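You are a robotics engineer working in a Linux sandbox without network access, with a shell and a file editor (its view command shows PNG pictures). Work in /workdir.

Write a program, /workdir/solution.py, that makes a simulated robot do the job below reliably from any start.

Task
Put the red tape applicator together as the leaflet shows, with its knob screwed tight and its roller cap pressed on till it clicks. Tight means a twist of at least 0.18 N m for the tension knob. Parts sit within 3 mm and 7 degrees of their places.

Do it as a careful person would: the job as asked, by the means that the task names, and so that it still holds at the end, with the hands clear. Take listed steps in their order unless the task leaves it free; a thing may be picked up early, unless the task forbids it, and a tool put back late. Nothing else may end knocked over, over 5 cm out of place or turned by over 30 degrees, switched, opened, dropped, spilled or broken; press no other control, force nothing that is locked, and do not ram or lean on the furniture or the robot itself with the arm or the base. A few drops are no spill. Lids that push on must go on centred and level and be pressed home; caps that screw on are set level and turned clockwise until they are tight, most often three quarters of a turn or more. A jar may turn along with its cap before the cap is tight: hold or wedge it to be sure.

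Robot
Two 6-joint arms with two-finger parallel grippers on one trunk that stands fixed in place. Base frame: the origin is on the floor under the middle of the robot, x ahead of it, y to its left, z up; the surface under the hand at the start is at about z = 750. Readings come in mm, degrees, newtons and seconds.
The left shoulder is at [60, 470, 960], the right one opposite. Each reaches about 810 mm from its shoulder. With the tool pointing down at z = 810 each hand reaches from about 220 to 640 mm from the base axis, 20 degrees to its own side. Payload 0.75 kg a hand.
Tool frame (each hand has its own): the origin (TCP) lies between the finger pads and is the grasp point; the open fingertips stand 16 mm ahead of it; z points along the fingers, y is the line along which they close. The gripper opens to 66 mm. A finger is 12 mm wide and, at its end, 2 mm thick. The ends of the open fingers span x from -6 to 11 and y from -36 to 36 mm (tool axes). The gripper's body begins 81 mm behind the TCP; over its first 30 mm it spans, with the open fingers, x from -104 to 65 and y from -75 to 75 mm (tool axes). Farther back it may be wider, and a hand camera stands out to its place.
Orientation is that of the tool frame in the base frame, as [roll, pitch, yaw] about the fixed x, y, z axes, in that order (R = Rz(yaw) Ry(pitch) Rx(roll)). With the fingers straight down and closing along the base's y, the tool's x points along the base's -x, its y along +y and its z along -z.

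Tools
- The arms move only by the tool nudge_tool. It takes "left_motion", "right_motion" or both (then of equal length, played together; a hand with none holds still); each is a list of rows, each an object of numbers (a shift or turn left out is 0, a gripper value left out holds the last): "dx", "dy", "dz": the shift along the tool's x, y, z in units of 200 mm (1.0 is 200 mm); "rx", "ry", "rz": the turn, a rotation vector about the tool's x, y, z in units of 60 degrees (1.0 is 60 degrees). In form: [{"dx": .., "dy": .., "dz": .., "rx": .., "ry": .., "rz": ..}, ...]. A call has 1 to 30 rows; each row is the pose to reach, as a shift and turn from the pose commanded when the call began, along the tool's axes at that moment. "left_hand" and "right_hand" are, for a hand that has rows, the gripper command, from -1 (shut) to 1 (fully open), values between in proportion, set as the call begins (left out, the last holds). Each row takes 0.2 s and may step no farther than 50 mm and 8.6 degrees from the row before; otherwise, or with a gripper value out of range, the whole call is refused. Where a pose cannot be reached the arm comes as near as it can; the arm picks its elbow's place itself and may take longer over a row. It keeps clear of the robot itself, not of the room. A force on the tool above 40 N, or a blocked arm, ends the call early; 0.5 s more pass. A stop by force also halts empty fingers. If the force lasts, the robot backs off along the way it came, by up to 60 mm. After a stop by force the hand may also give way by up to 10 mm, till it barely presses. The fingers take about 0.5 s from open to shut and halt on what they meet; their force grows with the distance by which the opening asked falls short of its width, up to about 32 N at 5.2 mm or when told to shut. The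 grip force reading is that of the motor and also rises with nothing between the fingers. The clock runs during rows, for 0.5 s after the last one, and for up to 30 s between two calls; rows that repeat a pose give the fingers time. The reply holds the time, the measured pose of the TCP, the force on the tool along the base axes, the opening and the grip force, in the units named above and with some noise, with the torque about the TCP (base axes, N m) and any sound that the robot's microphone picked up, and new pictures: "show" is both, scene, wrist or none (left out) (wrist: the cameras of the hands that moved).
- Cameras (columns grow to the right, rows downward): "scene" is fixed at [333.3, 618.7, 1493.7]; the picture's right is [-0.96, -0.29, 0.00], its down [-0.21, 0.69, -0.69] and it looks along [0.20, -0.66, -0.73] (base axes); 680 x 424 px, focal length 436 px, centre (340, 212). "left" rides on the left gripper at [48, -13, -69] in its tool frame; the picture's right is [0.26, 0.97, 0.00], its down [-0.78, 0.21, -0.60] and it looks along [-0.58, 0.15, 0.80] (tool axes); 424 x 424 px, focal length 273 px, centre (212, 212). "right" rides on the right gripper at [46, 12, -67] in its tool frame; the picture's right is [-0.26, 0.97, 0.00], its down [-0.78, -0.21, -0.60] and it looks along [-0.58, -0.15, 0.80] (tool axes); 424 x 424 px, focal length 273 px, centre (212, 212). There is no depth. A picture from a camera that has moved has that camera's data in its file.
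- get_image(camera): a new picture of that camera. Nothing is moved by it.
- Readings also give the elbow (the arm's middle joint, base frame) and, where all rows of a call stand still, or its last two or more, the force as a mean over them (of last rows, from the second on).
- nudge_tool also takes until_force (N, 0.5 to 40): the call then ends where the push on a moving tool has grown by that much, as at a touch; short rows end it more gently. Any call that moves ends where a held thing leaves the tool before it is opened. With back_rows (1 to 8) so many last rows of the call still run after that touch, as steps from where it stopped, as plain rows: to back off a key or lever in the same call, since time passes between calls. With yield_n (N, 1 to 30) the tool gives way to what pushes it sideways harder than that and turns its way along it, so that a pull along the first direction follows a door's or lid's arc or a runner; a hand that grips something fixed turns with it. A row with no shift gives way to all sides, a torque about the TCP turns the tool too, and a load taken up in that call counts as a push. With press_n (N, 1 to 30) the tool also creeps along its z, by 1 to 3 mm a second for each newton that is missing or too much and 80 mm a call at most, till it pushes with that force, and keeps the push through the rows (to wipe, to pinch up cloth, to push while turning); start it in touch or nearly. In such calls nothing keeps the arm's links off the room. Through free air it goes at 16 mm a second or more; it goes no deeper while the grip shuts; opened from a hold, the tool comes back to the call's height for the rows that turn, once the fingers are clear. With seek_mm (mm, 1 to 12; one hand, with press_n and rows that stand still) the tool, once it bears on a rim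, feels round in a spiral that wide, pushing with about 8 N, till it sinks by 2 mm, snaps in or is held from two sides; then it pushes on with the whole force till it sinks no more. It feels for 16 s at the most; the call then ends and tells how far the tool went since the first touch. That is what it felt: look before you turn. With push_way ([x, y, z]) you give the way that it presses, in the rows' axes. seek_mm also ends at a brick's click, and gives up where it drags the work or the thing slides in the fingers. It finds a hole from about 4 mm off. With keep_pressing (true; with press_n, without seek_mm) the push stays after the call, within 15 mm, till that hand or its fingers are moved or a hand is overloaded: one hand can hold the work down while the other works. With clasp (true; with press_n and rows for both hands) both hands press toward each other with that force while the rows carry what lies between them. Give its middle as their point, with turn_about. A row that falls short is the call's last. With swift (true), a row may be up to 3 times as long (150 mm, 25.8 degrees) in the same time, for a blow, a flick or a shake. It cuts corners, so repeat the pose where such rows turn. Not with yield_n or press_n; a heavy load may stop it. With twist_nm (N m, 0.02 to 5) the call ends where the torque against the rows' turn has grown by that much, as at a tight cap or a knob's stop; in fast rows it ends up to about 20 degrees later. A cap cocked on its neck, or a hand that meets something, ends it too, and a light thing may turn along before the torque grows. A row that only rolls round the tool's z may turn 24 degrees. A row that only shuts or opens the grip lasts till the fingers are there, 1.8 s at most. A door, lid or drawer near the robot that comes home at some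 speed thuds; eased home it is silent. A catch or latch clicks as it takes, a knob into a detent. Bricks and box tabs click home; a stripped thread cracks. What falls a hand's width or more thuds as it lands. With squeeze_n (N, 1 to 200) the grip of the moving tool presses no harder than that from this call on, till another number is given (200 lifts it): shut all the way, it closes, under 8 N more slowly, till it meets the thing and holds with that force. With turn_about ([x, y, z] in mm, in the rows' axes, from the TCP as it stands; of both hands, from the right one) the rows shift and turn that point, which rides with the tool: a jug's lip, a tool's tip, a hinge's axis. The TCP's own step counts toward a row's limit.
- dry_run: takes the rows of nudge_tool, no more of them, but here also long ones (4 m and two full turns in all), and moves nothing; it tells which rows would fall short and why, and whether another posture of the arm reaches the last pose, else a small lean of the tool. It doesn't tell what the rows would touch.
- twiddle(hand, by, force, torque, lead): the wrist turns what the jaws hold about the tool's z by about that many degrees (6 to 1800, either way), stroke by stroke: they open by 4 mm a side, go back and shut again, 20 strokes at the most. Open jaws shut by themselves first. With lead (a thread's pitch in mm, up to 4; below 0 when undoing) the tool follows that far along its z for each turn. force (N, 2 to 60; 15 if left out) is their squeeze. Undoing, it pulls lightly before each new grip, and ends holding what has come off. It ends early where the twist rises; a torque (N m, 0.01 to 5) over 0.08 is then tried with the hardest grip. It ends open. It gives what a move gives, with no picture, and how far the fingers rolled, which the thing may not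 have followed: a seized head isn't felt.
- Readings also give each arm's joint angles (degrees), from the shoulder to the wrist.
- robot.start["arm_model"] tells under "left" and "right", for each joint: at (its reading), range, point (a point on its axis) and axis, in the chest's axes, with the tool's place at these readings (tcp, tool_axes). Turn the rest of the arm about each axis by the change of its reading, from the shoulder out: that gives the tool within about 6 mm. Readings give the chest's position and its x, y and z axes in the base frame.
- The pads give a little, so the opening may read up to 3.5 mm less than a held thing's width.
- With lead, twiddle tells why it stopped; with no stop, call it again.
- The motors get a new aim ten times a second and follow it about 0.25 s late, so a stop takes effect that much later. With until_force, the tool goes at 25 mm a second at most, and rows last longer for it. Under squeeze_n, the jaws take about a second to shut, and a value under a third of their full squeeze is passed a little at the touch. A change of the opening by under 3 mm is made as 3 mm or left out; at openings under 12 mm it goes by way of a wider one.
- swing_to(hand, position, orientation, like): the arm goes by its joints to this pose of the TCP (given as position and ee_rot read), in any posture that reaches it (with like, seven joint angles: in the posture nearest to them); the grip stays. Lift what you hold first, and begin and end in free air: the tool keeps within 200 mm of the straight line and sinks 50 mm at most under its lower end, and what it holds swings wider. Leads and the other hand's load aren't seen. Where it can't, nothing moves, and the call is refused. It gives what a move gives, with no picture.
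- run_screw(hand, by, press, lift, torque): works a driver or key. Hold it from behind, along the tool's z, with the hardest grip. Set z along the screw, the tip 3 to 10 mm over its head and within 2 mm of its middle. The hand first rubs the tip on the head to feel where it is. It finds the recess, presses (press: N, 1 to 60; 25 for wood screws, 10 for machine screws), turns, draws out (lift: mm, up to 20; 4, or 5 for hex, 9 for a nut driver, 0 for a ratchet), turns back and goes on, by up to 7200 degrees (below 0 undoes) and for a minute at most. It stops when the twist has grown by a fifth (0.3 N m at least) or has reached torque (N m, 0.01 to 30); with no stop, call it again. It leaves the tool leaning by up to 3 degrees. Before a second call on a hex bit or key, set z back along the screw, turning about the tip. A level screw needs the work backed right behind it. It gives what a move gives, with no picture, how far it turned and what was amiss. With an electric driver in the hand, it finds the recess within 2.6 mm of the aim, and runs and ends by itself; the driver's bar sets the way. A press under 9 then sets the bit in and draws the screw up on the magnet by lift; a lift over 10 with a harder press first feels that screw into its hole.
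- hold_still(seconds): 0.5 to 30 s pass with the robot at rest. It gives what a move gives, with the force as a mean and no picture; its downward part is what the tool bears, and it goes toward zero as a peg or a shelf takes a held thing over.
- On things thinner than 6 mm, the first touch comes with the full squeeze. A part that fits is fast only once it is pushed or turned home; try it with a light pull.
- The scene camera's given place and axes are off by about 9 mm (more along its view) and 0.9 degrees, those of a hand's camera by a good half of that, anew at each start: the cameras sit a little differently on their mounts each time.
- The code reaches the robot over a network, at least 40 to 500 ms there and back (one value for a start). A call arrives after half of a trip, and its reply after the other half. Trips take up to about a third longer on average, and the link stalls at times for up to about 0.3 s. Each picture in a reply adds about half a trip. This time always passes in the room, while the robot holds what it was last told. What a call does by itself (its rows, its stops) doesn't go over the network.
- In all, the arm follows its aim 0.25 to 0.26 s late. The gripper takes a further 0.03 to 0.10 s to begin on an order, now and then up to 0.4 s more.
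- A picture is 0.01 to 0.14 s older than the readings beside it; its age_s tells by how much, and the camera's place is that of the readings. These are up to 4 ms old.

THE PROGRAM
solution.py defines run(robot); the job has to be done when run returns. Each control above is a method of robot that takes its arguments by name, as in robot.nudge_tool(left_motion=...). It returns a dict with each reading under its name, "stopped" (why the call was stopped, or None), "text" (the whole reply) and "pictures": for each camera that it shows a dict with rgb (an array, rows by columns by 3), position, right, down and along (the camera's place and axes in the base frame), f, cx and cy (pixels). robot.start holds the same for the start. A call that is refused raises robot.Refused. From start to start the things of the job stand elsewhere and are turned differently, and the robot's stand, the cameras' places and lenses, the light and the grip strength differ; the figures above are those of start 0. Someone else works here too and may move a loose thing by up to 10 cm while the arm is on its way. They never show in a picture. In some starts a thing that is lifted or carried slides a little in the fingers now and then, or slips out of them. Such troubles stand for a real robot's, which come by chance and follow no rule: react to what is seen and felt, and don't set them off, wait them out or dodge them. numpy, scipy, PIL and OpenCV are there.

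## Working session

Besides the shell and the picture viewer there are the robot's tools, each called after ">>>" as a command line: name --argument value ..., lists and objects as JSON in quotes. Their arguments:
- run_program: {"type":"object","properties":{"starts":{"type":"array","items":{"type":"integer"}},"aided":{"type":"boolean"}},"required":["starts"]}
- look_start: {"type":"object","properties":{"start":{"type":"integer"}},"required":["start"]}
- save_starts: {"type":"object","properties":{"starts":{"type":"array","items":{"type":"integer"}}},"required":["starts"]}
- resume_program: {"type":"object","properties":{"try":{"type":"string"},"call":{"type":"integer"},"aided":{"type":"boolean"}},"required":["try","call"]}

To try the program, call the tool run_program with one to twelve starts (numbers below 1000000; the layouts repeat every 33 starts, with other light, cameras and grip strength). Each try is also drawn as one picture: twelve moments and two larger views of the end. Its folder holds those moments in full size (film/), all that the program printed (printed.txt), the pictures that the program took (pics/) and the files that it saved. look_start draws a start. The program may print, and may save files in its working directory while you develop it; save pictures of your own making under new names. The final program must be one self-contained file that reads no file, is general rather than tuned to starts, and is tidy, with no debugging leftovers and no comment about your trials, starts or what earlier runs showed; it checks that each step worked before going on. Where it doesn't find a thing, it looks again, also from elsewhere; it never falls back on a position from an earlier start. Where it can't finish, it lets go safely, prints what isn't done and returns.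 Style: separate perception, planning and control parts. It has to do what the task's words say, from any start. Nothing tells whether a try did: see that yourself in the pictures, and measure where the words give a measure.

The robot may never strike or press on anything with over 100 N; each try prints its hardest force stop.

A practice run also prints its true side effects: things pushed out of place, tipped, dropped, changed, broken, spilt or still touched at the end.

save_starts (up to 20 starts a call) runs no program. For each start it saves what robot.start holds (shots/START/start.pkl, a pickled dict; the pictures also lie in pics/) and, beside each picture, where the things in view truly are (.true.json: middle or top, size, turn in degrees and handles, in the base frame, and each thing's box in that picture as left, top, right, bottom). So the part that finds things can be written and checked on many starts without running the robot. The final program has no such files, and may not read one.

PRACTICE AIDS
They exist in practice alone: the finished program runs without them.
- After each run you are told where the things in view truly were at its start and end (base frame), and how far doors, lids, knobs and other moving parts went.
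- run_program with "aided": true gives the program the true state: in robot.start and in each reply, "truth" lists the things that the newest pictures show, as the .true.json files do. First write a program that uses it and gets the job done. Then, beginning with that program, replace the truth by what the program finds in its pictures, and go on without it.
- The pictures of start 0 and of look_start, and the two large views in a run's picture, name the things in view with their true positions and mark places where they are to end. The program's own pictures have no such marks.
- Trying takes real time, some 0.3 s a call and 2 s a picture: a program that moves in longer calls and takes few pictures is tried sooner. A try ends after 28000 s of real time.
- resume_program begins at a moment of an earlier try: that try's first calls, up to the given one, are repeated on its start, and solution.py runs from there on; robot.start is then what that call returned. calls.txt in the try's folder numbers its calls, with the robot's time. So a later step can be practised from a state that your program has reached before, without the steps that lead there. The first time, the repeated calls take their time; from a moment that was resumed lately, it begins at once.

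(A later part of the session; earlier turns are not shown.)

```bash
cd /workdir && cat src/a_geometry.py src/b_things.py src/c_arm.py
```

```text
"""Puts the hand tape applicator together as its leaflet shows.

Lengths are in mm, angles in radians unless a name says otherwise, poses are 4 x 4 matrices in the base frame.
The parts of this file: geometry, models of the things and the robot, perception, planning, control, the job.
"""
from collections import namedtuple
from contextlib import suppress
from copy import copy
from itertools import product

import cv2
import numpy as np
from scipy.spatial.transform import Rotation

DEG = np.pi / 180
BOARD_Z = 758.0
BOARD_SIZE = (330.0, 800.0)
SIDES = {'left': 1, 'right': -1}


class Trouble(Exception):
    """A step did not work out."""


# ---------------------------------------------------------------- geometry

def rot(vector):
    return cv2.Rodrigues(np.array(vector, float))[0]


def pose(position=(0, 0, 0), turn=(0, 0, 0)):
    out = np.eye(4)
    out[:3, :3], out[:3, 3] = rot(turn), position
    return out


def flat(x, y, yaw=0.0, z=BOARD_Z):
    return pose((x, y, z), (0, 0, yaw))


def up(height):
    return pose((0, 0, height))


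def twist(six):
    return pose(six[:3], six[3:])


def untwist(matrix):
    return np.r_[matrix[:3, 3], Rotation.from_matrix(matrix[:3, :3]).as_rotvec()]


def inv(matrix):
    out = np.eye(4)
    out[:3, :3] = matrix[:3, :3].T
    out[:3, 3] = -out[:3, :3] @ matrix[:3, 3]
    return out


def apply(matrix, points):
    return np.asarray(points, float) @ matrix[:3, :3].T + matrix[:3, 3]


def adjoint(matrix):
    """Carries twists out of the frame that the matrix places."""
    turn = matrix[:3, :3]
    return np.block([[turn, np.cross(matrix[:3, 3], turn.T).T], [np.zeros((3, 3)), turn]])


def yaw_of(matrix):
    return np.arctan2(matrix[1, 0], matrix[0, 0])


def lean_of(matrix):
    return np.arccos(min(1.0, abs(matrix[2, 2])))


def level(matrix, z=None):
    """The pose set upright, at its own height or this one."""
    return flat(*matrix[:2, 3], yaw_of(matrix), matrix[2, 3] if z is None else z)


def wrap(angle, period=2 * np.pi):
    return (angle + period / 2) % period - period / 2


def norm(vectors):
    return np.linalg.norm(vectors, axis=-1)


def spread(mm, degrees):
    """Standard deviations of a pose; each argument is one number or one per axis."""
    return np.r_[np.broadcast_to(mm, 3), np.broadcast_to(degrees, 3) * DEG]


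def pointing(position, heading, tilt=0.0, roll=0.0):
    """Tool pose with the fingers down, tilted toward the heading, which is also the way its camera looks."""
    return pose(position, (0, 0, heading)) @ pose(turn=(roll, 0, 0)) @ pose(turn=(0, np.pi - tilt, 0))


def between(start, end, share):
    step = untwist(inv(start) @ end)
    return start @ twist(step * share)


def polygon(radius, sides=10, centre=(0, 0)):
    angles = np.arange(sides) * 2 * np.pi / sides
    return radius * np.c_[np.cos(angles), np.sin(angles)] + centre


def rectangle(x0, x1, y0, y1):
    return np.array([(x0, y0), (x1, y0), (x1, y1), (x0, y1)], float)


def at_height(outline, z):
    return np.c_[outline, np.full(len(outline), float(z))]


def loop(points):
    return [(points[i - 1], points[i]) for i in range(len(points))]


class Prism:
    """An upright solid over a convex, counter-clockwise outline."""

    def __init__(self, outline, bottom, top):
        self.outline, self.bottom, self.top = outline, bottom, top
        self.corners = np.r_[at_height(outline, bottom), at_height(outline, top)]
        along = np.roll(outline, -1, 0) - outline
        outward = np.c_[along[:, 1], -along[:, 0]] / norm(along)[:, None]
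        self.normals = np.r_[at_height(outward, 0), [(0, 0, 1), (0, 0, -1)]]
        self.offsets = np.r_[(outward * outline).sum(1), top, -bottom]

    def edges(self):
        low, high = np.split(self.corners, 2)
        return loop(low) + loop(high) + list(zip(low, high))

    def hides(self, eye, points, shrink=0.15):
        room = self.offsets - shrink - self.normals @ eye
        rate = (points - eye) @ self.normals.T
        rate[np.abs(rate) < 1e-9] = 1e-9
        when = room / rate
        return np.where(rate < 0, when, 0).max(1) < np.where(rate > 0, when, 1).min(1).clip(max=1)

    def distance(self, points):
        """A lower bound that is exact in front of each face; negative inside."""
        return (points @ self.normals.T - self.offsets).max(-1)


# ---------------------------------------------------------------- models of the things

class Shape:
    """A thing with its origin under its middle.

    solids: the prisms that have its colour; others: further ones; edges: the lines that show on it;
    rounds: (centre, radius, bottom, top) of round walls, whose outlines depend on the view;
    period: the turn after which it looks the same, 0 if round.
    """

    def __init__(self, solids, edges, rounds=(), period=0, others=()):
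        self.solids, self.bodies, self.edges = solids, solids + list(others), np.array(edges, float)
        self.rounds, self.period = rounds, period * DEG
        self.corners = np.vstack([solid.corners for solid in self.bodies])
        self.height, self.radius = self.corners[:, 2].max(), norm(self.corners[:, :2]).max()
        grid = at_height(np.mgrid[-96:97:12, -96:97:12].reshape(2, -1).T, 1.5)
        self.underside = np.r_[grid[self.distance(grid) < 0] * (1, 1, 0), self.corners[self.corners[:, 2] < 5]]

    def distance(self, points):
        return np.min([solid.distance(points) for solid in self.bodies], 0)

    def edges_from(self, eye):
        sides = []
        for centre, radius, bottom, top in self.rounds:
            x, y = eye[:2] - centre
            for way in (-1, 1):
                angle = np.arctan2(y, x) + way * np.arccos(min(1, radius / np.hypot(x, y)))
                point = centre + radius * np.array([np.cos(angle), np.sin(angle)])
                sides.append(((*point, bottom), (*point, top)))
        return np.r_[self.edges, np.reshape(sides, (-1, 2, 3))]


def circle(radius, z, centre=(0, 0)):
    return loop(at_height(polygon(radius, 40 if radius > 20 else 24 if radius > 6 else 12, centre), z))


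def round_shape(radius, height, bore):
    edges = circle(radius, 0) + circle(radius, height) + circle(bore, height)
    return Shape([Prism(polygon(radius, 24), 0, height)], edges, [(np.zeros(2), radius, 0, height)])


def box_shape(length, width, height, period=180):
    solid = Prism(rectangle(-length / 2, length / 2, -width / 2, width / 2), 0, height)
    return Shape([solid], solid.edges(), period=period)


def knob_shape():
    body = Prism(polygon(16, 12), 4.1, 16)
    return Shape([body, Prism(polygon(10, 12), 0, 4.1)], body.edges() + circle(4.25, 16), period=30)


def tape_shape():
    outer, inner = polygon(50.55, 64), polygon(38.3, 64)
    solids = [Prism(np.r_[outer[np.arange(k - 5, k + 1)], inner[[k, k - 5]]], 0, 48) for k in range(0, 64, 4)]
    edges = circle(50.55, 0) + circle(50.55, 48) + circle(40.7, 48) + circle(37.9, 48)
    return Shape(solids, edges, [(np.zeros(2), 50.55, 0, 48)])


def cap_shape():
    solids = [Prism(polygon(7.5, 24), 0, 11.9), Prism(polygon(5.3, 24), 0, 14)]
    return Shape(solids, circle(7.5, 0) + circle(7.5, 11.9), [(np.zeros(2), 7.5, 0, 11.9)])


def hub_shape():
    solids = [Prism(polygon(43, 40), 0, 3), Prism(polygon(11, 24), 0, 53)]
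    solids += [Prism(outline, 0, top) for half, top in ((37.1, 34), (33, 42.3))
               for outline in (rectangle(-half, half, -1.4, 1.4), rectangle(-1.4, 1.4, -half, half))]
    edges = circle(43, 3) + circle(43, 0) + circle(11, 53) + circle(4.5, 53)
    for quarter, y in product(range(4), (-1.4, 1.4)):
        fin = [(11, y, 42.3), (33, y, 42.3), (37.1, y, 34), (37.1, y, 3)]
        edges += loop(apply(flat(0, 0, quarter * 90 * DEG, 0), fin))[1:]
    return Shape(solids, edges, period=90)


SPINDLE, SPINDLE_TOP = np.array([-25.13, -11.37]), 83.0
PIN, PIN_TOP = np.array([58.03, 10.6]), 65.8
SOCKET, SOCKET_TOP = np.array([71.0, 41.7]), 19.7
NOTCH, NOTCH_FLOOR = np.array([-21.12, 50.0]), 55.67
PLATE_TOP = 2.85


def frame_shape():
    plate = np.array([(85, 51.25), (-85, 51.25), (-79.09, 0.74), (-57.02, -41.3), (-25.17, -51.25), (4.84, -39.28),
                      (72.65, 0.54), (85.3, 34.65)])
    socket = Prism(rectangle(57.15, 84.75, 36.28, 47.06), PLATE_TOP, SOCKET_TOP)
    wall = [(-80.8, PLATE_TOP), (-80.8, 61.67), (-57.53, 61.67), (-57.53, NOTCH_FLOOR), (15.29, NOTCH_FLOOR),
            (15.29, 61.67), (42.47, 61.67), (42.47, PLATE_TOP)]
    inner, outer = (np.array([(x, y, z) for x, z in wall]) for y in (48.74, 51.25))
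    edges = (loop(at_height(plate, PLATE_TOP)) + loop(at_height(plate, 0)) + socket.edges()[4:]
             + loop(at_height(rectangle(60.5, 81.5, 39.78, 43.67), SOCKET_TOP))
             + loop(inner)[1:] + loop(outer)[1:] + list(zip(inner, outer))[1:-1]
             + circle(3.15, SPINDLE_TOP, SPINDLE) + circle(2.12, PIN_TOP, PIN))
    solids = [Prism(plate, 0, PLATE_TOP), socket] + [
        Prism(rectangle(x0, x1, 48.74, 51.25), 0, top)
        for x0, x1, top in ((-80.8, 42.47, NOTCH_FLOOR), (-80.8, -57.53, 61.67), (15.29, 42.47, 61.67))]
    rods = [(SPINDLE, 3.83, 20, SPINDLE_TOP - 2), (PIN, 2.87, 20, PIN_TOP - 2)]
    others = [Prism(polygon(radius - 0.1, 12, centre), 0, top + 1) for centre, radius, _, top in rods]
    return Shape(solids, edges, rods, 360, others)


SHAPES = {
    'frame': frame_shape(),
    'ring': round_shape(16, 8, 4.5),
    'hub': hub_shape(),
    'tape': tape_shape(),
    'collar': round_shape(13.05, 8, 4.45),
    'knob': knob_shape(),
    'roller': round_shape(11, 54, 3.5),
    'cap': cap_shape(),
    'holder': box_shape(69.8, 49.8, 20),
    'bar': box_shape(19.6, 2.9, 60, 360),
    'grip': box_shape(69.5, 12.4, 41.4),
}


# In the leaflet's order: where on the frame each part goes, the height of its seat, and the height of what guides it.
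SEATS = {
    'ring': (SPINDLE, PLATE_TOP, SPINDLE_TOP),
    'hub': (SPINDLE, PLATE_TOP + 8, SPINDLE_TOP),
    'tape': (SPINDLE, PLATE_TOP + 11, PLATE_TOP + 50.3),
    'collar': (SPINDLE, PLATE_TOP + 61, SPINDLE_TOP),
    'knob': (SPINDLE, PLATE_TOP + 69, SPINDLE_TOP),
    'roller': (PIN, PLATE_TOP, PIN_TOP),
    'cap': (PIN, PLATE_TOP + 54.5, PIN_TOP),
    'bar': (SOCKET, PLATE_TOP, SOCKET_TOP),
    'grip': (NOTCH, 22.3, NOTCH_FLOOR),
}


class Scene:
    """Where the things are: loose ones in the base frame, mounted ones in the frame's axes.

    brace: the pose of the hand that holds the frame down, while it does.
    """

    def __init__(self):
        self.board, self.loose, self.mounted, self.brace = None, {}, {}, None

    def places(self, **supposed):
        loose = {**self.loose, **supposed}
        on_frame = self.mounted.items() if 'frame' in loose else ()
        return {**loose, **{name: loose['frame'] @ seat for name, seat in on_frame}}

    def others(self, *names, **supposed):
        return [(name, place) for name, place in self.places(**supposed).items() if name not in (*names, *supposed)]

    def within_board(self, points):
        """How far inside the board's border these points lie."""
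        local = (points[..., :2] - self.board[:2, 3]) @ self.board[:2, :2]
        return (np.array(BOARD_SIZE) / 2 - np.abs(local)).min(-1)


# ---------------------------------------------------------------- model of the robot

MOUNTS = {'left': pose((47.9, -12.6, -69.7), np.array([-31.18, -24.0, 72.42]) * DEG),
          'right': pose((47.9, 12.6, -69.5), np.array([-25.69, -33.39, 100.8]) * DEG)}
FULL_OPENING = 66.0
TIP = np.array([4.0, 0.0, 16.0])


def finger_corners(opening, depth):
    """Corners of the cross-section of the finger on the tool's +y side, this far behind its end."""
    inner, outer = opening / 2 + 0.1 * depth, opening / 2 + 2.12 + 0.429 * depth
    return np.array([(x, y, TIP[2] - depth) for x in (8.86 + 0.204 * depth, -0.89 - 0.361 * depth)
                     for y in (inner - 0.045, outer)])


def finger_points(opening):
    corners = np.array([finger_corners(opening, depth) for depth in (0, 3, 6, 10, 14, 19, 25, 32, 40, 50, 60, 70)])
    points = np.concatenate([corners, (corners[:, :2] + corners[:, 2:]) / 2], 1).reshape(-1, 3)
    return np.r_[points, points * (1, -1, 1)]


BODY_POINTS = np.r_[np.mgrid[-104:65:13j, -75:75:11j, -81:-81:1j].reshape(3, -1).T,
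                    np.mgrid[-104:90:5j, -75:75:4j, -160:-120:2j].reshape(3, -1).T,
                    np.mgrid[36:64:3j, -36:36:6j, -57:-57:1j].reshape(3, -1).T]
# A closer outline: the fingers' rail, the boxes before and behind it, and the wrist.
HAND_OUTLINE = np.vstack([np.mgrid[x0:x1:5j, -y:y:9j, z0:z1:3j].reshape(3, -1).T for x0, x1, y, z0, z1 in (
    (-28, 28, 75, -111, -81), (-104, -28, 25, -132, -81), (28, 65, 30, -100, -57), (-36, 36, 36, -220, -111))])


def hand_points(opening, held):
    """Points on the outside of the hand and of what it holds."""
    load = [apply(held[1], SHAPES[held[0]].underside)] if held else []
    return np.vstack([finger_points(opening)[::3], BODY_POINTS, *load])


class Arm:
    """Kinematics of one arm: as its motors read, and as it truly stands once calibrated."""
    JOINTS = [0, 1, 3, 4, 5, 6]
    HAND_LENGTH = 200.0
    # Expected errors of the joints' zeros, the shoulder's place and the tool's place.
    ERROR_SPREAD = np.r_[np.array([1, 0.7, 0.7, 2.5, 1.5, 2.5]) * DEG, spread(3, 0.4), spread(0.8, 0.3)]

    def __init__(self, start, side):
        model, chest = start['arm_model'][side], np.array(start['chest position'])
        self.side = side
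        self.rest = np.radians(model['at'])[self.JOINTS]
        self.limits = np.radians(model['range'])[self.JOINTS]
        self.points = np.array(model['point'])[self.JOINTS] + chest
        self.axes = np.array(model['axis'])[self.JOINTS]
        self.axes /= norm(self.axes)[:, None]
        self.tool = pose(model['tcp'] + chest, Rotation.from_matrix(np.transpose(model['tool_axes'])).as_rotvec())
        self.shoulder = self.points[1]
        self.errors = np.zeros(18)
        self.mount, self.board_tone = MOUNTS[side], None

    def chain(self, joints):
        """The tool's pose as read, and each joint's twist in the base frame."""
        place, axes, points = np.eye(4), [], []
        for axis, point, angle in zip(self.axes, self.points, joints - self.rest):
            axes.append(place[:3, :3] @ axis)
            points.append(apply(place, point))
            step = pose(turn=axis * angle)
            step[:3, 3] = point - step[:3, :3] @ point
            place = place @ step
        return place @ self.tool, np.c_[np.cross(points, axes), axes].T

    def jacobian(self, joints):
        """Shift and turn of the tool along the base axes for each joint."""
        place, twists = self.chain(joints)
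        return adjoint(pose(-place[:3, 3])) @ twists

    def unchain(self, goal, joints):
        """Joints near the given ones that read as this pose, or None."""
        weight = spread(1, 200 / DEG)
        for _ in range(30):
            place, twists = self.chain(joints)
            miss = untwist(goal @ inv(place))
            miss[:3] = goal[:3, 3] - place[:3, 3]
            if norm(miss * weight) < 0.01:
                return joints
            rate = weight[:, None] * (adjoint(pose(-place[:3, 3])) @ twists)
            step = np.linalg.solve(rate.T @ rate + 4 * np.eye(6), rate.T @ (miss * weight))
            joints = joints + step / max(1, np.abs(step).max() / 0.4)
        return None

    def read(self, reply):
        """The joints, taken from the tool's pose, which is read more finely than they are."""
        joints = np.radians(reply[self.side + '_joint angles'])[self.JOINTS]
        turn = Rotation.from_euler('xyz', reply[self.side + '_ee_rot'], degrees=True).as_rotvec()
        finer = self.unchain(pose(reply[self.side + '_position'], turn), joints)
        return joints if finer is None else finer

    def base_error(self):
        return pose(self.shoulder) @ twist(self.errors[6:12]) @ pose(-self.shoulder)

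    def place(self, joints):
        return self.base_error() @ self.chain(joints + self.errors[:6])[0] @ twist(self.errors[12:])

    def error_twists(self, joints):
        """How each of the calibrated errors moves the hand."""
        place, twists = self.chain(joints + self.errors[:6])
        return np.c_[twists, adjoint(pose(self.shoulder)), adjoint(place)]

    def stretch(self, goal):
        """Distance from the shoulder to the wrist."""
        return norm(goal[..., :3, 3] - self.HAND_LENGTH * goal[..., :3, 2] - self.shoulder)

    def solve(self, goal, near=None):
        """Joints that truly bring the tool to the goal, or None."""
        seed = near
        if near is None:
            x, y, _ = goal[:3, 3] - self.HAND_LENGTH * goal[:3, 2] - self.shoulder
            seed = np.array([-np.arctan2(y, x) * np.sign(-self.axes[0, 2]), 25 * DEG, 85 * DEG, 0, 70 * DEG, 0])
            seed[5] = untwist(inv(self.chain(seed)[0]) @ goal)[5] * np.sign(self.axes[5] @ self.tool[:3, 2])
        joints = self.unchain(inv(self.base_error()) @ goal @ inv(twist(self.errors[12:])), seed + self.errors[:6])
        if joints is None:
            return None
        joints = joints - self.errors[:6]
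        if near is None:
            joints[5] = wrap(joints[5])
        margin = (np.array([8, 3, 8, 8, 8, 8]) if near is None else 1) * DEG
        inside = (joints > self.limits[:, 0] + margin) & (joints < self.limits[:, 1] - margin)
        return joints if inside.all() else None
```

```bash
cd /workdir && cat src/d_perception.py
```

```text
# ---------------------------------------------------------------- perception

def sample(image, pixels):
    where = (pixels - 0.5).astype(np.float32)
    return cv2.remap(image, where[..., 0], where[..., 1], cv2.INTER_LINEAR, borderMode=cv2.BORDER_REPLICATE)


def find_edges(image, pixels, normals, reach, polarity=None):
    """Offset along each normal to the best step in the image, and that step's size."""
    offsets = np.arange(-reach - 1.5, reach + 1.51, 0.5)
    lines = pixels[:, None] + offsets[:, None] * normals[:, None]
    profile = sum(sample(image, lines + k * (normals[:, None, ::-1] * (-1, 1))) for k in (-1, 0, 1)) / 3
    steps, offsets = profile[:, 3:] - profile[:, :-3], (offsets[3:] + offsets[:-3]) / 2
    steps = norm(steps) if polarity is None else steps * polarity[:, None]
    before, here, after = steps[:, :-2], steps[:, 1:-1], steps[:, 2:]
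    score = np.where((here >= before) & (here > after), here * np.exp(-0.5 * (offsets[1:-1] / reach) ** 2), 0)
    best = np.arange(len(pixels)), score.argmax(1)
    bend = np.minimum(before[best] - 2 * here[best] + after[best], -1e-9)
    fine = np.clip(0.5 * (before[best] - after[best]) / bend, -1, 1) * 0.5
    return offsets[1:-1][best[1]] + fine, np.where(score[best] > 0, here[best], 0)


class Picture:
    """A hand camera's picture; the camera's place follows the arm's calibration."""

    def __init__(self, arm, reply, held=None):
        data = reply['pictures'][arm.side]
        self.arm, self.joints, self.opening = arm, arm.read(reply), reply[arm.side + '_gripper_width']
        self.raw, self.focal, self.centre = data['rgb'], data['f'], np.array([data['cx'], data['cy']])
        self.size, self.held = np.array(self.raw.shape[1::-1]), held

    def foreseen(self, **state):
        """This camera's geometry with the hand in another state."""
        other = copy(self)
        vars(other).update(state)
        return other

    def smooth(self, blur=0.5):
        return cv2.GaussianBlur(self.raw.astype(np.float32), (0, 0), blur)

    def tool(self):
        return self.arm.place(self.joints)

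    def camera(self):
        return self.tool() @ self.arm.mount

    def project(self, points):
        """Pixels of points given in the camera's axes."""
        return points[..., :2] / np.maximum(points[..., 2:], 1) * self.focal + self.centre

    def rays(self, pixels):
        return np.c_[(pixels - self.centre) / self.focal, np.ones(len(pixels))]

    def on_plane(self, pixel, z):
        camera = self.camera()
        ray = camera[:3, :3] @ self.rays(np.array([pixel]))[0]
        return camera[:3, 3] + ray * (z - camera[2, 3]) / min(ray[2], -0.05)

    def silhouette(self, clouds, grow=0):
        """Mask of the convex hulls of these point sets, given in the camera's axes."""
        mask = np.zeros(self.raw.shape[:2], np.uint8)
        for cloud in clouds:
            hull = cv2.convexHull(((self.project(cloud) - 0.5).clip(-3000, 3000) * 8).round().astype(np.int32))
            cv2.fillConvexPoly(mask, hull, 1, shift=3)
        return cv2.dilate(mask, np.ones((2 * grow + 1,) * 2, np.uint8)) > 0

    def covered(self, but=None):
        """Where the hand itself, or what it holds, is in the way."""
        finger = np.r_[finger_corners(self.opening, 0), finger_corners(self.opening, 50),
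                       finger_corners(self.opening, 78)[2:]]
        clouds = [finger, finger * (1, -1, 1)]
        if self.held and self.held[0] != but:
            clouds += [apply(self.held[1], solid.corners) for solid in SHAPES[self.held[0]].bodies]
        return self.silhouette([apply(inv(self.arm.mount), cloud) for cloud in clouds], 4)

    def shows(self, pixels, covered):
        inside = ((pixels > 4) & (pixels < self.size - 4)).all(-1)
        column, row = np.moveaxis(np.where(inside[..., None], pixels, 0).astype(int), -1, 0)
        return inside & ~covered[row, column]

    def edge_rates(self, points, normals):
        """How far edge points move along their normals for a twist in the camera's axes."""
        rate = np.c_[normals, -(normals * points[:, :2]).sum(1) / points[:, 2]] * self.focal / points[:, 2:]
        return np.c_[rate, np.cross(points, rate)]


def fit_mount(picture):
    """Finds how the camera sits on the hand from the outlines of the open fingers."""
    lines = []
    for way in (1, -1):
        near, far = (finger_corners(picture.opening, depth) * (1, way, 1) for depth in (0, 1))
        for start, step, lengths, outward in ((near[1], far[1] - near[1], np.linspace(2, 26, 25), -way),
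                                              (near[2], far[2] - near[2], np.linspace(2, 45, 30), way),
                                              (near[0], near[2] - near[0], np.linspace(0.15, 0.85, 12), way)):
            lines += [(start + step * length, start + step * (length + 0.01 * outward)) for length in lengths]

    def outline(mount):
        points = apply(inv(mount), lines)
        pixels = picture.project(points)
        along = pixels[:, 1] - pixels[:, 0]
        return points[:, 0], pixels[:, 0], along[:, ::-1] * (-1, 1) / norm(along)[:, None]

    nominal = MOUNTS[picture.arm.side]
    points, _, normals = outline(nominal)
    shifts = np.array(list(product(range(-10, 11), range(-10, 11), range(-16, 17, 2))), float)
    pixels, light = picture.project(points - shifts[:, None]), np.log(picture.smooth(1.5).max(2) + 12)
    contrast = (sample(light, pixels + 4 * normals) - sample(light, pixels - 4 * normals)).clip(-0.3, 0.5)
    error = np.r_[shifts[contrast.sum(1).argmax()], 0, 0, 0]
    grey, prior = picture.smooth(0.6).mean(2), np.diag(spread((3, 3, 6), 0.3) ** -2)
    for reach in (6, 4, 4, 3, 3, 2, 2, 2, 2):
        points, pixels, normals = outline(nominal @ twist(error))
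        image, least = (np.log(grey + 12), 0.15) if reach > 3 else (grey, 6)
        offset, step = find_edges(image, pixels, normals, reach, np.ones(len(pixels)))
        weight = 3 * (step > least) * (pixels < picture.size - 3).all(1) / (1 + (4 * offset / reach) ** 2)
        rate = -picture.edge_rates(points, normals)
        error += np.linalg.solve(rate.T * weight @ rate + prior, rate.T @ (weight * offset) - prior @ error)
    return nominal @ twist(error), np.mean((step > least) & (np.abs(offset) < 0.6))


def tones(picture):
    """Logarithms of red over green, blue over green and green."""
    red, green, blue = np.log(picture.smooth(0.8) + 8).transpose(2, 0, 1)
    return np.dstack([red - green, blue - green, green])


def over(value, level, width=0.06):
    return np.clip((value - level) / width + 0.5, 0, 1)


def likeness(picture, name):
    """For each pixel, from 0 to 1, how much its colour is that of the named thing."""
    if name == 'frame':
        red, green, blue = picture.smooth(0.8).transpose(2, 0, 1)
        return over(np.minimum(red - green, red - 2 * green + blue) / (red + 15), 0.12, 0.2)
    red, blue, light = (tones(picture) - picture.arm.board_tone).transpose(2, 0, 1)
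    grey = over(blue - red, 0.14, 0.14) * over(0.48, blue) * over(red, -0.3) * over(0.1, red)
    if name == 'ring':
        return over(-0.3, red, 0.4) * over(0.3, blue, 0.2)
    if name == 'cap':
        return over(blue, 0.42, 0.3) * over(-0.15, red)
    if name == 'hub':
        return grey * over(light, -1.15, 0.3)
    if name in ('knob', 'roller'):
        return np.maximum(grey * over(-0.35, light, 0.2), over(-1.3, light, 0.3) * over(0.2, red))
    if name == 'tape':
        return np.maximum(over(red - blue, 0.25, 0.2) * over(blue, -0.65, 0.2) * over(0.35, red), grey)
    if name == 'holder':
        return over(red + 0.35 * blue, 0.035, 0.04) * over(0.3, red) * over(0.3, np.abs(blue)) * over(0, light, 0.2)
    yellow = over(-0.33 if name == 'collar' else -0.42, blue, 0.35)
    return np.maximum(yellow, over(light, 0.5, 0.2)) if name == 'collar' else yellow


def belief(mm, degrees, axes=np.eye(4)):
    """Inverse covariance of a thing's pose, from its spreads along and about axes that are placed on the thing."""
    carry = adjoint(inv(axes))
    return carry.T * spread(mm, degrees) ** -2.0 @ carry


class Sight:
    """How a thing at a given pose shows in a picture, where the hand and other things may hide it."""

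    def __init__(self, picture, scene, name, place):
        self.picture, self.scene, self.name, self.shape, self.place = picture, scene, name, SHAPES[name], place
        self.camera, self.covered = picture.camera(), picture.covered(but=name)

    def visible_edges(self):
        """Edge points in the camera's axes, their pixels and normals, and on which side an outline has the thing."""
        seen = inv(self.camera) @ self.place
        eye, project = inv(seen)[:3, 3], self.picture.project
        edges = self.shape.edges_from(eye)
        ends = project(apply(seen, edges))
        counts = np.clip(norm(ends[:, 1] - ends[:, 0]) / 3, 1, 100).round().astype(int)
        index = np.repeat(np.arange(len(edges)), counts)
        share = (np.arange(len(index)) - (np.cumsum(counts) - counts)[index] + 0.5) / counts[index]
        own = edges[index, 0] + share[:, None] * (edges[index, 1] - edges[index, 0])
        points = apply(seen, own)
        keep = self.picture.shows(project(points), self.covered) & (points[:, 2] > 20)
        for solid in self.shape.bodies:
            keep &= ~solid.hides(eye, own)
        for name, place in self.scene.others(**{self.name: self.place}):
            change = inv(place) @ self.place
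            for solid in SHAPES[name].bodies:
                keep &= ~solid.hides(apply(change, eye), apply(change, own), -1.0)
        points, along = points[keep], (ends[:, 1] - ends[:, 0])[index[keep]]
        pixels, normals = project(points), along[:, ::-1] * (-1, 1) / (norm(along)[:, None] + 1e-9)
        beside = [apply(inv(seen), self.picture.rays(pixels + way * 0.7 * normals) * 2000) for way in (1, -1)]
        hits = [np.any([solid.hides(eye, far, 0) for solid in self.shape.solids], 0) for far in beside]
        return points, pixels, normals, hits[0] * 1.0 - hits[1]

    def rates(self, points, normals):
        return self.picture.edge_rates(points, normals) @ adjoint(inv(self.camera) @ self.place)

    def doubt(self, point):
        """How uncertain a fit would leave this point of the thing."""
        points, _, normals, polarity = self.visible_edges()
        rate, carry = self.rates(points, normals), adjoint(pose(-np.asarray(point)))[:3]
        information = rate.T * np.where(polarity != 0, 0.5, 0.2) @ rate
        return np.sqrt(np.trace(carry @ np.linalg.inv(information + belief(3, 1.5)) @ carry.T))


class Fit(Sight):
    """A thing's pose in a picture, found by laying its model's edges on those that show.

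    place: the pose; information: its inverse covariance in the thing's axes, from the picture alone;
    count: its edge points in view; agreement: the share of them that lie on an edge of the picture;
    support: that share of its outline.
    """

    def __init__(self, picture, scene, name, guess, prior, coarse=(8, 6, 4, 3), by_colour=True):
        super().__init__(picture, scene, name, guess)
        self.guess, self.count, self.support, self.agreement, self.information = guess, 0, 0.0, 0.0, np.zeros((6, 6))
        self.colour, self.likeness = picture.smooth(), likeness(picture, name) if by_colour and name != 'bar' else None
        for reach in tuple(coarse) + (2.5, 2, 1.5, 1.5, 1.2):
            points, pixels, normals, polarity = self.visible_edges()
            if len(points) < 8:
                return
            offset, found = self.measure(pixels, normals, polarity, reach)
            rate = self.rates(points, normals)
            weight = found / (1 + ((2 if reach > 2.5 else 4) * offset / reach) ** 2) / (0.4 * reach) ** 2
            self.information = rate.T * weight @ rate
            pull = rate.T @ (weight * offset) + prior @ untwist(inv(self.place) @ guess)
            self.place = self.place @ twist(np.linalg.solve(self.information + prior, pull))
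        close = found & (np.abs(offset) < 0.7)
        self.count, self.agreement = len(close), close.mean()
        self.support = (close[polarity != 0].sum() + self.agreement) / (np.count_nonzero(polarity) + 1)

    def quality(self):
        return self.support + self.agreement

    def holds(self, count, share):
        return self.count >= count and min(self.support, self.agreement) >= share

    def measure(self, pixels, normals, polarity, reach):
        if reach > 2.5 and self.likeness is not None:
            offset, step = find_edges(self.likeness, pixels, normals, reach, polarity)
            return offset, step > 0.1
        offset, step = find_edges(self.colour, pixels, normals, reach)
        return offset, step > 5


def best_fit(picture, scene, name, guess, prior):
    """The better of the fits from this guess with and without a search by colour."""
    fits = [Fit(picture, scene, name, guess, prior)]
    if not fits[0].holds(0, 0.85):
        fits += [Fit(picture, scene, name, guess, prior, coarse, False) for coarse in ((), (5, 4, 3))]
    return max(fits, key=Fit.quality)


def fit_seated(picture, scene, name, seat):
    """The fit of a part in its seat, where the bar leans to either side and the knob may be turned."""
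    turns = {'bar': [(0, 0, 0), (4, 0, 0), (-4, 0, 0)], 'knob': [(0, 0, 0), (0, 0, 10), (0, 0, -10)]}.get(name, [(0, 0, 0)])
    return max((best_fit(picture, scene, name, seat @ pose(turn=np.radians(turn)), belief((2, 2, 1.5), (3, 3, 8)))
                for turn in turns), key=Fit.quality)


def fit_knob(picture, guess):
    """The fit of the knob on the spindle; it stands out poorly, so the tape round it is found first."""
    tape = flat(*guess[:2, 3], 0, BOARD_Z + SEATS['tape'][1])
    found = best_fit(picture, Scene(), 'tape', tape, belief((5, 5, 1.5), 0.5)).place
    guess = pose(apply(found, (0, 0, 48)) - apply(tape, (0, 0, 48))) @ guess
    prior = belief((1, 1, 2), (0.5, 0.5, 6))
    return max((Fit(picture, Scene(), 'knob', guess @ flat(0, 0, yaw * DEG, 0), prior, (5, 4, 3), False)
                for yaw in (0, 10, -10)), key=Fit.quality)


GRID = 2.0
WORK_AREA = np.dstack(np.meshgrid(np.arange(130, 780, GRID), np.arange(-640, 640, GRID)))


def from_above(pictures, images, area, z):
    """Weighted sum of these images, laid on a level plane, and the sum of the weights."""
    total, weights = 0, 0
    for picture, image in zip(pictures, images):
        points = apply(inv(picture.camera()), np.dstack([area, np.full(area.shape[:2], z)]))
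        pixels = picture.project(points)
        weight = np.float32(picture.shows(pixels, picture.covered()) * (300 / norm(points)) ** 2)
        total, weights = total + (sample(image, pixels).T * weight.T).T, weights + weight
    return total, weights


def board_tone(pictures):
    """The board's colour to this camera: the median over the middle of the work area."""
    total, weights = from_above(pictures, map(tones, pictures), WORK_AREA[150:-150, 70:-100], BOARD_Z)
    return np.median(total[weights > 0] / weights[weights > 0, None], 0).astype(np.float32)


def find_board(pictures):
    """Pose of the rectangle along whose border the colour steps most clearly from the board's to another."""
    total, weights = from_above(pictures, [tones(p) - p.arm.board_tone for p in pictures], WORK_AREA, BOARD_Z)
    unlike = np.minimum(norm(total / (weights[..., None] + 1e-6) / (0.1, 0.1, 0.5)), 1.5)
    unlike = np.where(weights > 0, unlike, 0.5).astype(np.float32)
    area, found = np.dstack(np.mgrid[-230:231, -120:121][::-1]) * GRID, []
    for yaw in np.arange(-8, 8.1, 0.5) * DEG:
        outside = (np.abs(area @ rot((0, 0, yaw))[:2, :2]) - np.array(BOARD_SIZE) / 2).max(2)
        border = np.float32(np.clip(outside / GRID, -1, 1) * np.exp(-(outside / 8) ** 2))
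        score = cv2.filter2D(unlike - 0.5, -1, border, borderType=cv2.BORDER_CONSTANT)
        found.append((score.max(), flat(*WORK_AREA.reshape(-1, 2)[score.argmax()], yaw)))
    return max(found, key=lambda entry: entry[0])[1]


def spots(pictures, name, allowed, count):
    """The likeliest places of a thing, at any turn: its colour fills its sections, and not the ring around them."""
    shape, likes, score = SHAPES[name], [likeness(picture, name) for picture in pictures], 0
    steps = int((shape.radius + 12) / GRID)
    radius = norm(np.dstack(np.mgrid[-steps:steps + 1, -steps:steps + 1])) * GRID
    rows, columns = (np.flatnonzero(allowed.any(axis)) for axis in (1, 0))
    window = np.s_[max(rows[0] - steps, 0):rows[-1] + steps, max(columns[0] - steps, 0):columns[-1] + steps]
    area, radii = WORK_AREA[window], np.arange(0, shape.radius + 3, 1.0)
    heights = [1.5] if name == 'frame' else [1.5, 0.5 * shape.height, 0.8 * shape.height]
    for z in heights:
        share = [np.mean(shape.distance(at_height(polygon(r, 60), z)) < 0) for r in radii]
        total, weights = from_above(pictures, likes, area, BOARD_Z + z)
        reach = radii[np.flatnonzero(share)[-1]]
        for sign, kernel in ((1, np.interp(radius, radii, share)), (-0.8, (radius > reach + 2) & (radius < reach + 11))):
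            filled, seen = (cv2.filter2D(image, -1, np.float32(kernel / kernel.sum())) for image in (total, weights))
            score = score + sign * filled / (seen + 0.15) / len(heights)
    score, found = np.where(allowed[window], score, 0), []
    while len(found) < count and score.max() > 0.12:
        found.append(area.reshape(-1, 2)[score.argmax()])
        score[norm(area - found[-1]) < shape.radius + 8] = 0
    return found


def matches(picture, scene, name, guesses, leeway):
    """Slides the thing's silhouette over its colour, from each guess; gives (score, pose) pairs, the best first."""
    shape, back, clear = SHAPES[name], inv(picture.camera()), np.float32(~picture.covered())
    pad, found = 450, []
    like, clear = np.pad(likeness(picture, name) * clear, pad), np.pad(clear, pad)
    layers = [(solid.corners, 1.0) for solid in shape.solids]
    if name == 'frame':
        layers += [(apply(seat, SHAPES[part].corners), 0.0) for part, seat in scene.mounted.items()]
    for guess in guesses:
        seen = back @ guess
        middle = apply(seen, (0, 0, shape.height / 4))
        scale = picture.focal / max(middle[2], 50)
        reach, band = min(int(leeway * scale) + 1, 150), int((45 if name == 'frame' else max(0.2 * shape.radius, 4)) * scale) + 1
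        layers.sort(key=lambda layer: (layer[0][:, 2].max() > 5, -norm(apply(seen, layer[0].mean(0)))))
        clouds = [picture.project(apply(seen, corners)) for corners, _ in layers]
        low, high = np.vstack(clouds).min(0).astype(int) - band - 1, np.vstack(clouds).max(0).astype(int) + band + 2
        (x0, y0), (x1, y1) = low - reach + pad, high + reach + pad
        if min(x0, y0) < 0 or max(x1, y1) > len(like):
            continue
        inside, whole = np.zeros((2, *(high - low)[::-1]), np.float32)
        for cloud, (_, value) in zip(clouds, layers):
            hull = cv2.convexHull(((cloud - 0.5 - low) * 8).astype(np.int32))
            cv2.fillConvexPoly(inside, hull, value, shift=3)
            cv2.fillConvexPoly(whole, hull, 1.0, shift=3)
        stamps = inside, cv2.dilate(whole, np.ones((2 * band + 1,) * 2)) - inside
        filled, shown = ([cv2.matchTemplate(image[y0:y1, x0:x1], stamp, cv2.TM_CCORR) for stamp in stamps]
                         for image in (like, clear))
        sizes = [0.85 * part + 0.15 * stamp.sum() + 1e-6 for part, stamp in zip(shown, stamps)]
        score = filled[0] / (sizes[0] + filled[1]) if name == 'frame' else filled[0] / sizes[0] - filled[1] / sizes[1]
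        _, best, _, shift = cv2.minMaxLoc(score)
        spot = picture.on_plane(picture.project(middle) + shift - reach, BOARD_Z + shape.height / 4)
        found.append((best, flat(*spot[:2], yaw_of(guess))))
    return sorted(found, key=lambda entry: -entry[0])


def turned(name, spot, step):
    """The thing's poses on this spot, in steps of so many degrees."""
    return [flat(*spot, yaw) for yaw in np.arange(0, SHAPES[name].period or DEG, step * DEG)]


def locate(picture, scene, name, spot, rough=False):
    """The best fit of a thing that stands near this spot, or None; rough is for an arm not yet calibrated."""
    shape, fits, guesses = SHAPES[name], [], turned(name, spot, 20)
    prior = belief(25, 7) if rough else belief((6, 6, 1.5), (0.4, 0.4, 8))
    coarse = (24, 18, 14, 12, 10, 8, 6, 5, 4, 3)[0 if rough else 3 if name == 'frame' else 7:]
    tries, apart = (9, 5 * DEG) if name == 'hub' else (4, min(25 * DEG, shape.period / 4))
    for leeway in (100, 40) if name == 'frame' else [max(0.7 * shape.radius, 8)]:
        guesses = [place for _, place in matches(picture, scene, name, guesses, leeway)[:8]]
    guesses = turned(name, guesses[0][:2, 3], 10) if guesses else []
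    for score, place in matches(picture, scene, name, guesses, max(0.3 * shape.radius, 5)):
        fresh = all(abs(wrap(yaw_of(place) - yaw_of(fit.guess), shape.period)) > apart for fit in fits)
        if score > 0.25 and fresh and len(fits) < tries and all(fit.agreement < 0.9 for fit in fits):
            fits.append(Fit(picture, scene, name, place, prior, coarse))
            fits[-1].merit = score + fits[-1].support + 2 * fits[-1].agreement
    fits = [fit for fit in fits if (fit.holds(100, 0.68) if name == 'frame' else fit.count > 14 and fit.support > 0.55)]
    return max(fits, key=lambda fit: fit.merit, default=None)


def find_frame(picture, scene, guess=None):
    """The frame's fit, at the guess or wherever else in this picture it is, or None."""
    if guess is not None:
        fit = Fit(picture, scene, 'frame', guess, belief(6, 2), (12, 8, 6, 4, 3))
        if fit.holds(80, 0.72):
            return fit
    allowed = np.ones(WORK_AREA.shape[:2], bool) if scene.board is None else scene.within_board(WORK_AREA) > -40
    for spot in spots([picture], 'frame', allowed, 3):
        fit = locate(picture, scene, 'frame', spot, rough=scene.board is None)
        if fit:
            return fit
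    return None


def find_thing(pictures, scene, name):
    """The best fit of a thing in any of these pictures, or None."""
    allowed, fits = scene.within_board(WORK_AREA) > -25, []
    for other, place in scene.others(name, 'bar'):
        allowed &= norm(WORK_AREA - place[:2, 3]) > (30 if other in ('frame', 'grip') else SHAPES[other].radius)
    for spot in spots(pictures, name, allowed, 3):
        middle = np.array([*spot, BOARD_Z + SHAPES[name].height / 2])
        views = [p for p in pictures if p.shows(p.project(apply(inv(p.camera()), middle)), p.covered())]
        views.sort(key=lambda picture: norm(picture.camera()[:3, 3] - middle))
        fits += [locate(picture, scene, name, spot) for picture in views[:3]]
    return max(filter(None, fits), key=lambda fit: fit.merit, default=None)


class Calibration:
    """Finds both arms' errors from sightings of the frame, which lies flat on the board."""
    NOISE = np.diag(spread(0.25, 0.08) ** 2)

    def __init__(self, arms):
        self.arms, self.sightings, self.stands = list(arms), [], []

    def add(self, fit, moved=False):
        """Takes a sighting in, as of the frame where it last stood or, if that fits far better, in a new place."""
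        if not fit.holds(0, 0.7):
            return
        seen = inv(fit.camera) @ fit.place
        carry = adjoint(seen)
        scatter = carry @ np.linalg.inv(fit.information + 1e-6 * np.eye(6)) @ carry.T + self.NOISE
        sighting = (fit.picture.arm, fit.picture.joints, seen, np.linalg.cholesky(np.linalg.inv(scatter)).T)
        errors, stands, sightings, trials = [arm.errors for arm in self.arms], self.stands, self.sightings, []
        for anew in (False, True)[moved or not stands:]:
            self.restore(errors, stands + [level(fit.place, BOARD_Z)] * anew, sightings)
            self.sightings = sightings + [(*sighting, len(self.stands) - 1)]
            trials.append((self.solve() + 25 * anew, [arm.errors for arm in self.arms], self.stands, self.sightings))
        self.restore(*min(trials, key=lambda trial: trial[0])[1:])
        self.solve()

    def restore(self, errors, stands, sightings):
        self.stands, self.sightings = stands, sightings
        for arm, error in zip(self.arms, errors):
            arm.errors = error

    def solve(self):
        size = 36 + 3 * len(self.stands)
        prior = np.r_[Arm.ERROR_SPREAD, Arm.ERROR_SPREAD, np.full(size - 36, 1e3)] ** -2
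        for leniency in (1e4, 1e3, 200, 50, 25, 25, 25):
            state = np.r_[self.arms[0].errors, self.arms[1].errors, np.zeros(size - 36)]
            normal, pull, cost = np.diag(prior), -prior * state, prior @ state ** 2
            for arm, joints, seen, whiten, stand in self.sightings:
                back, first = inv(arm.place(joints) @ arm.mount), 18 * self.arms.index(arm)
                miss = whiten @ untwist(seen @ inv(back @ self.stands[stand]))
                twists = np.c_[-arm.error_twists(joints), adjoint(self.stands[stand])[:, (0, 1, 5)]]
                rate, index = whiten @ adjoint(back) @ twists, np.r_[first:first + 18, 36 + 3 * stand + np.arange(3)]
                weight = 1 / (1 + miss @ miss / leniency)
                normal[np.ix_(index, index)] += weight * rate.T @ rate
                pull[index] += weight * rate.T @ miss
                cost -= leniency * np.log(weight)
            step = np.linalg.solve(normal, pull)
            for arm, change in zip(self.arms, (step[:18], step[18:36])):
                arm.errors = arm.errors + change
            self.stands = [place @ flat(*change, z=0) for place, change in zip(self.stands, step[36:].reshape(-1, 3))]
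        self.covariance = np.linalg.inv(normal)
        return cost
```

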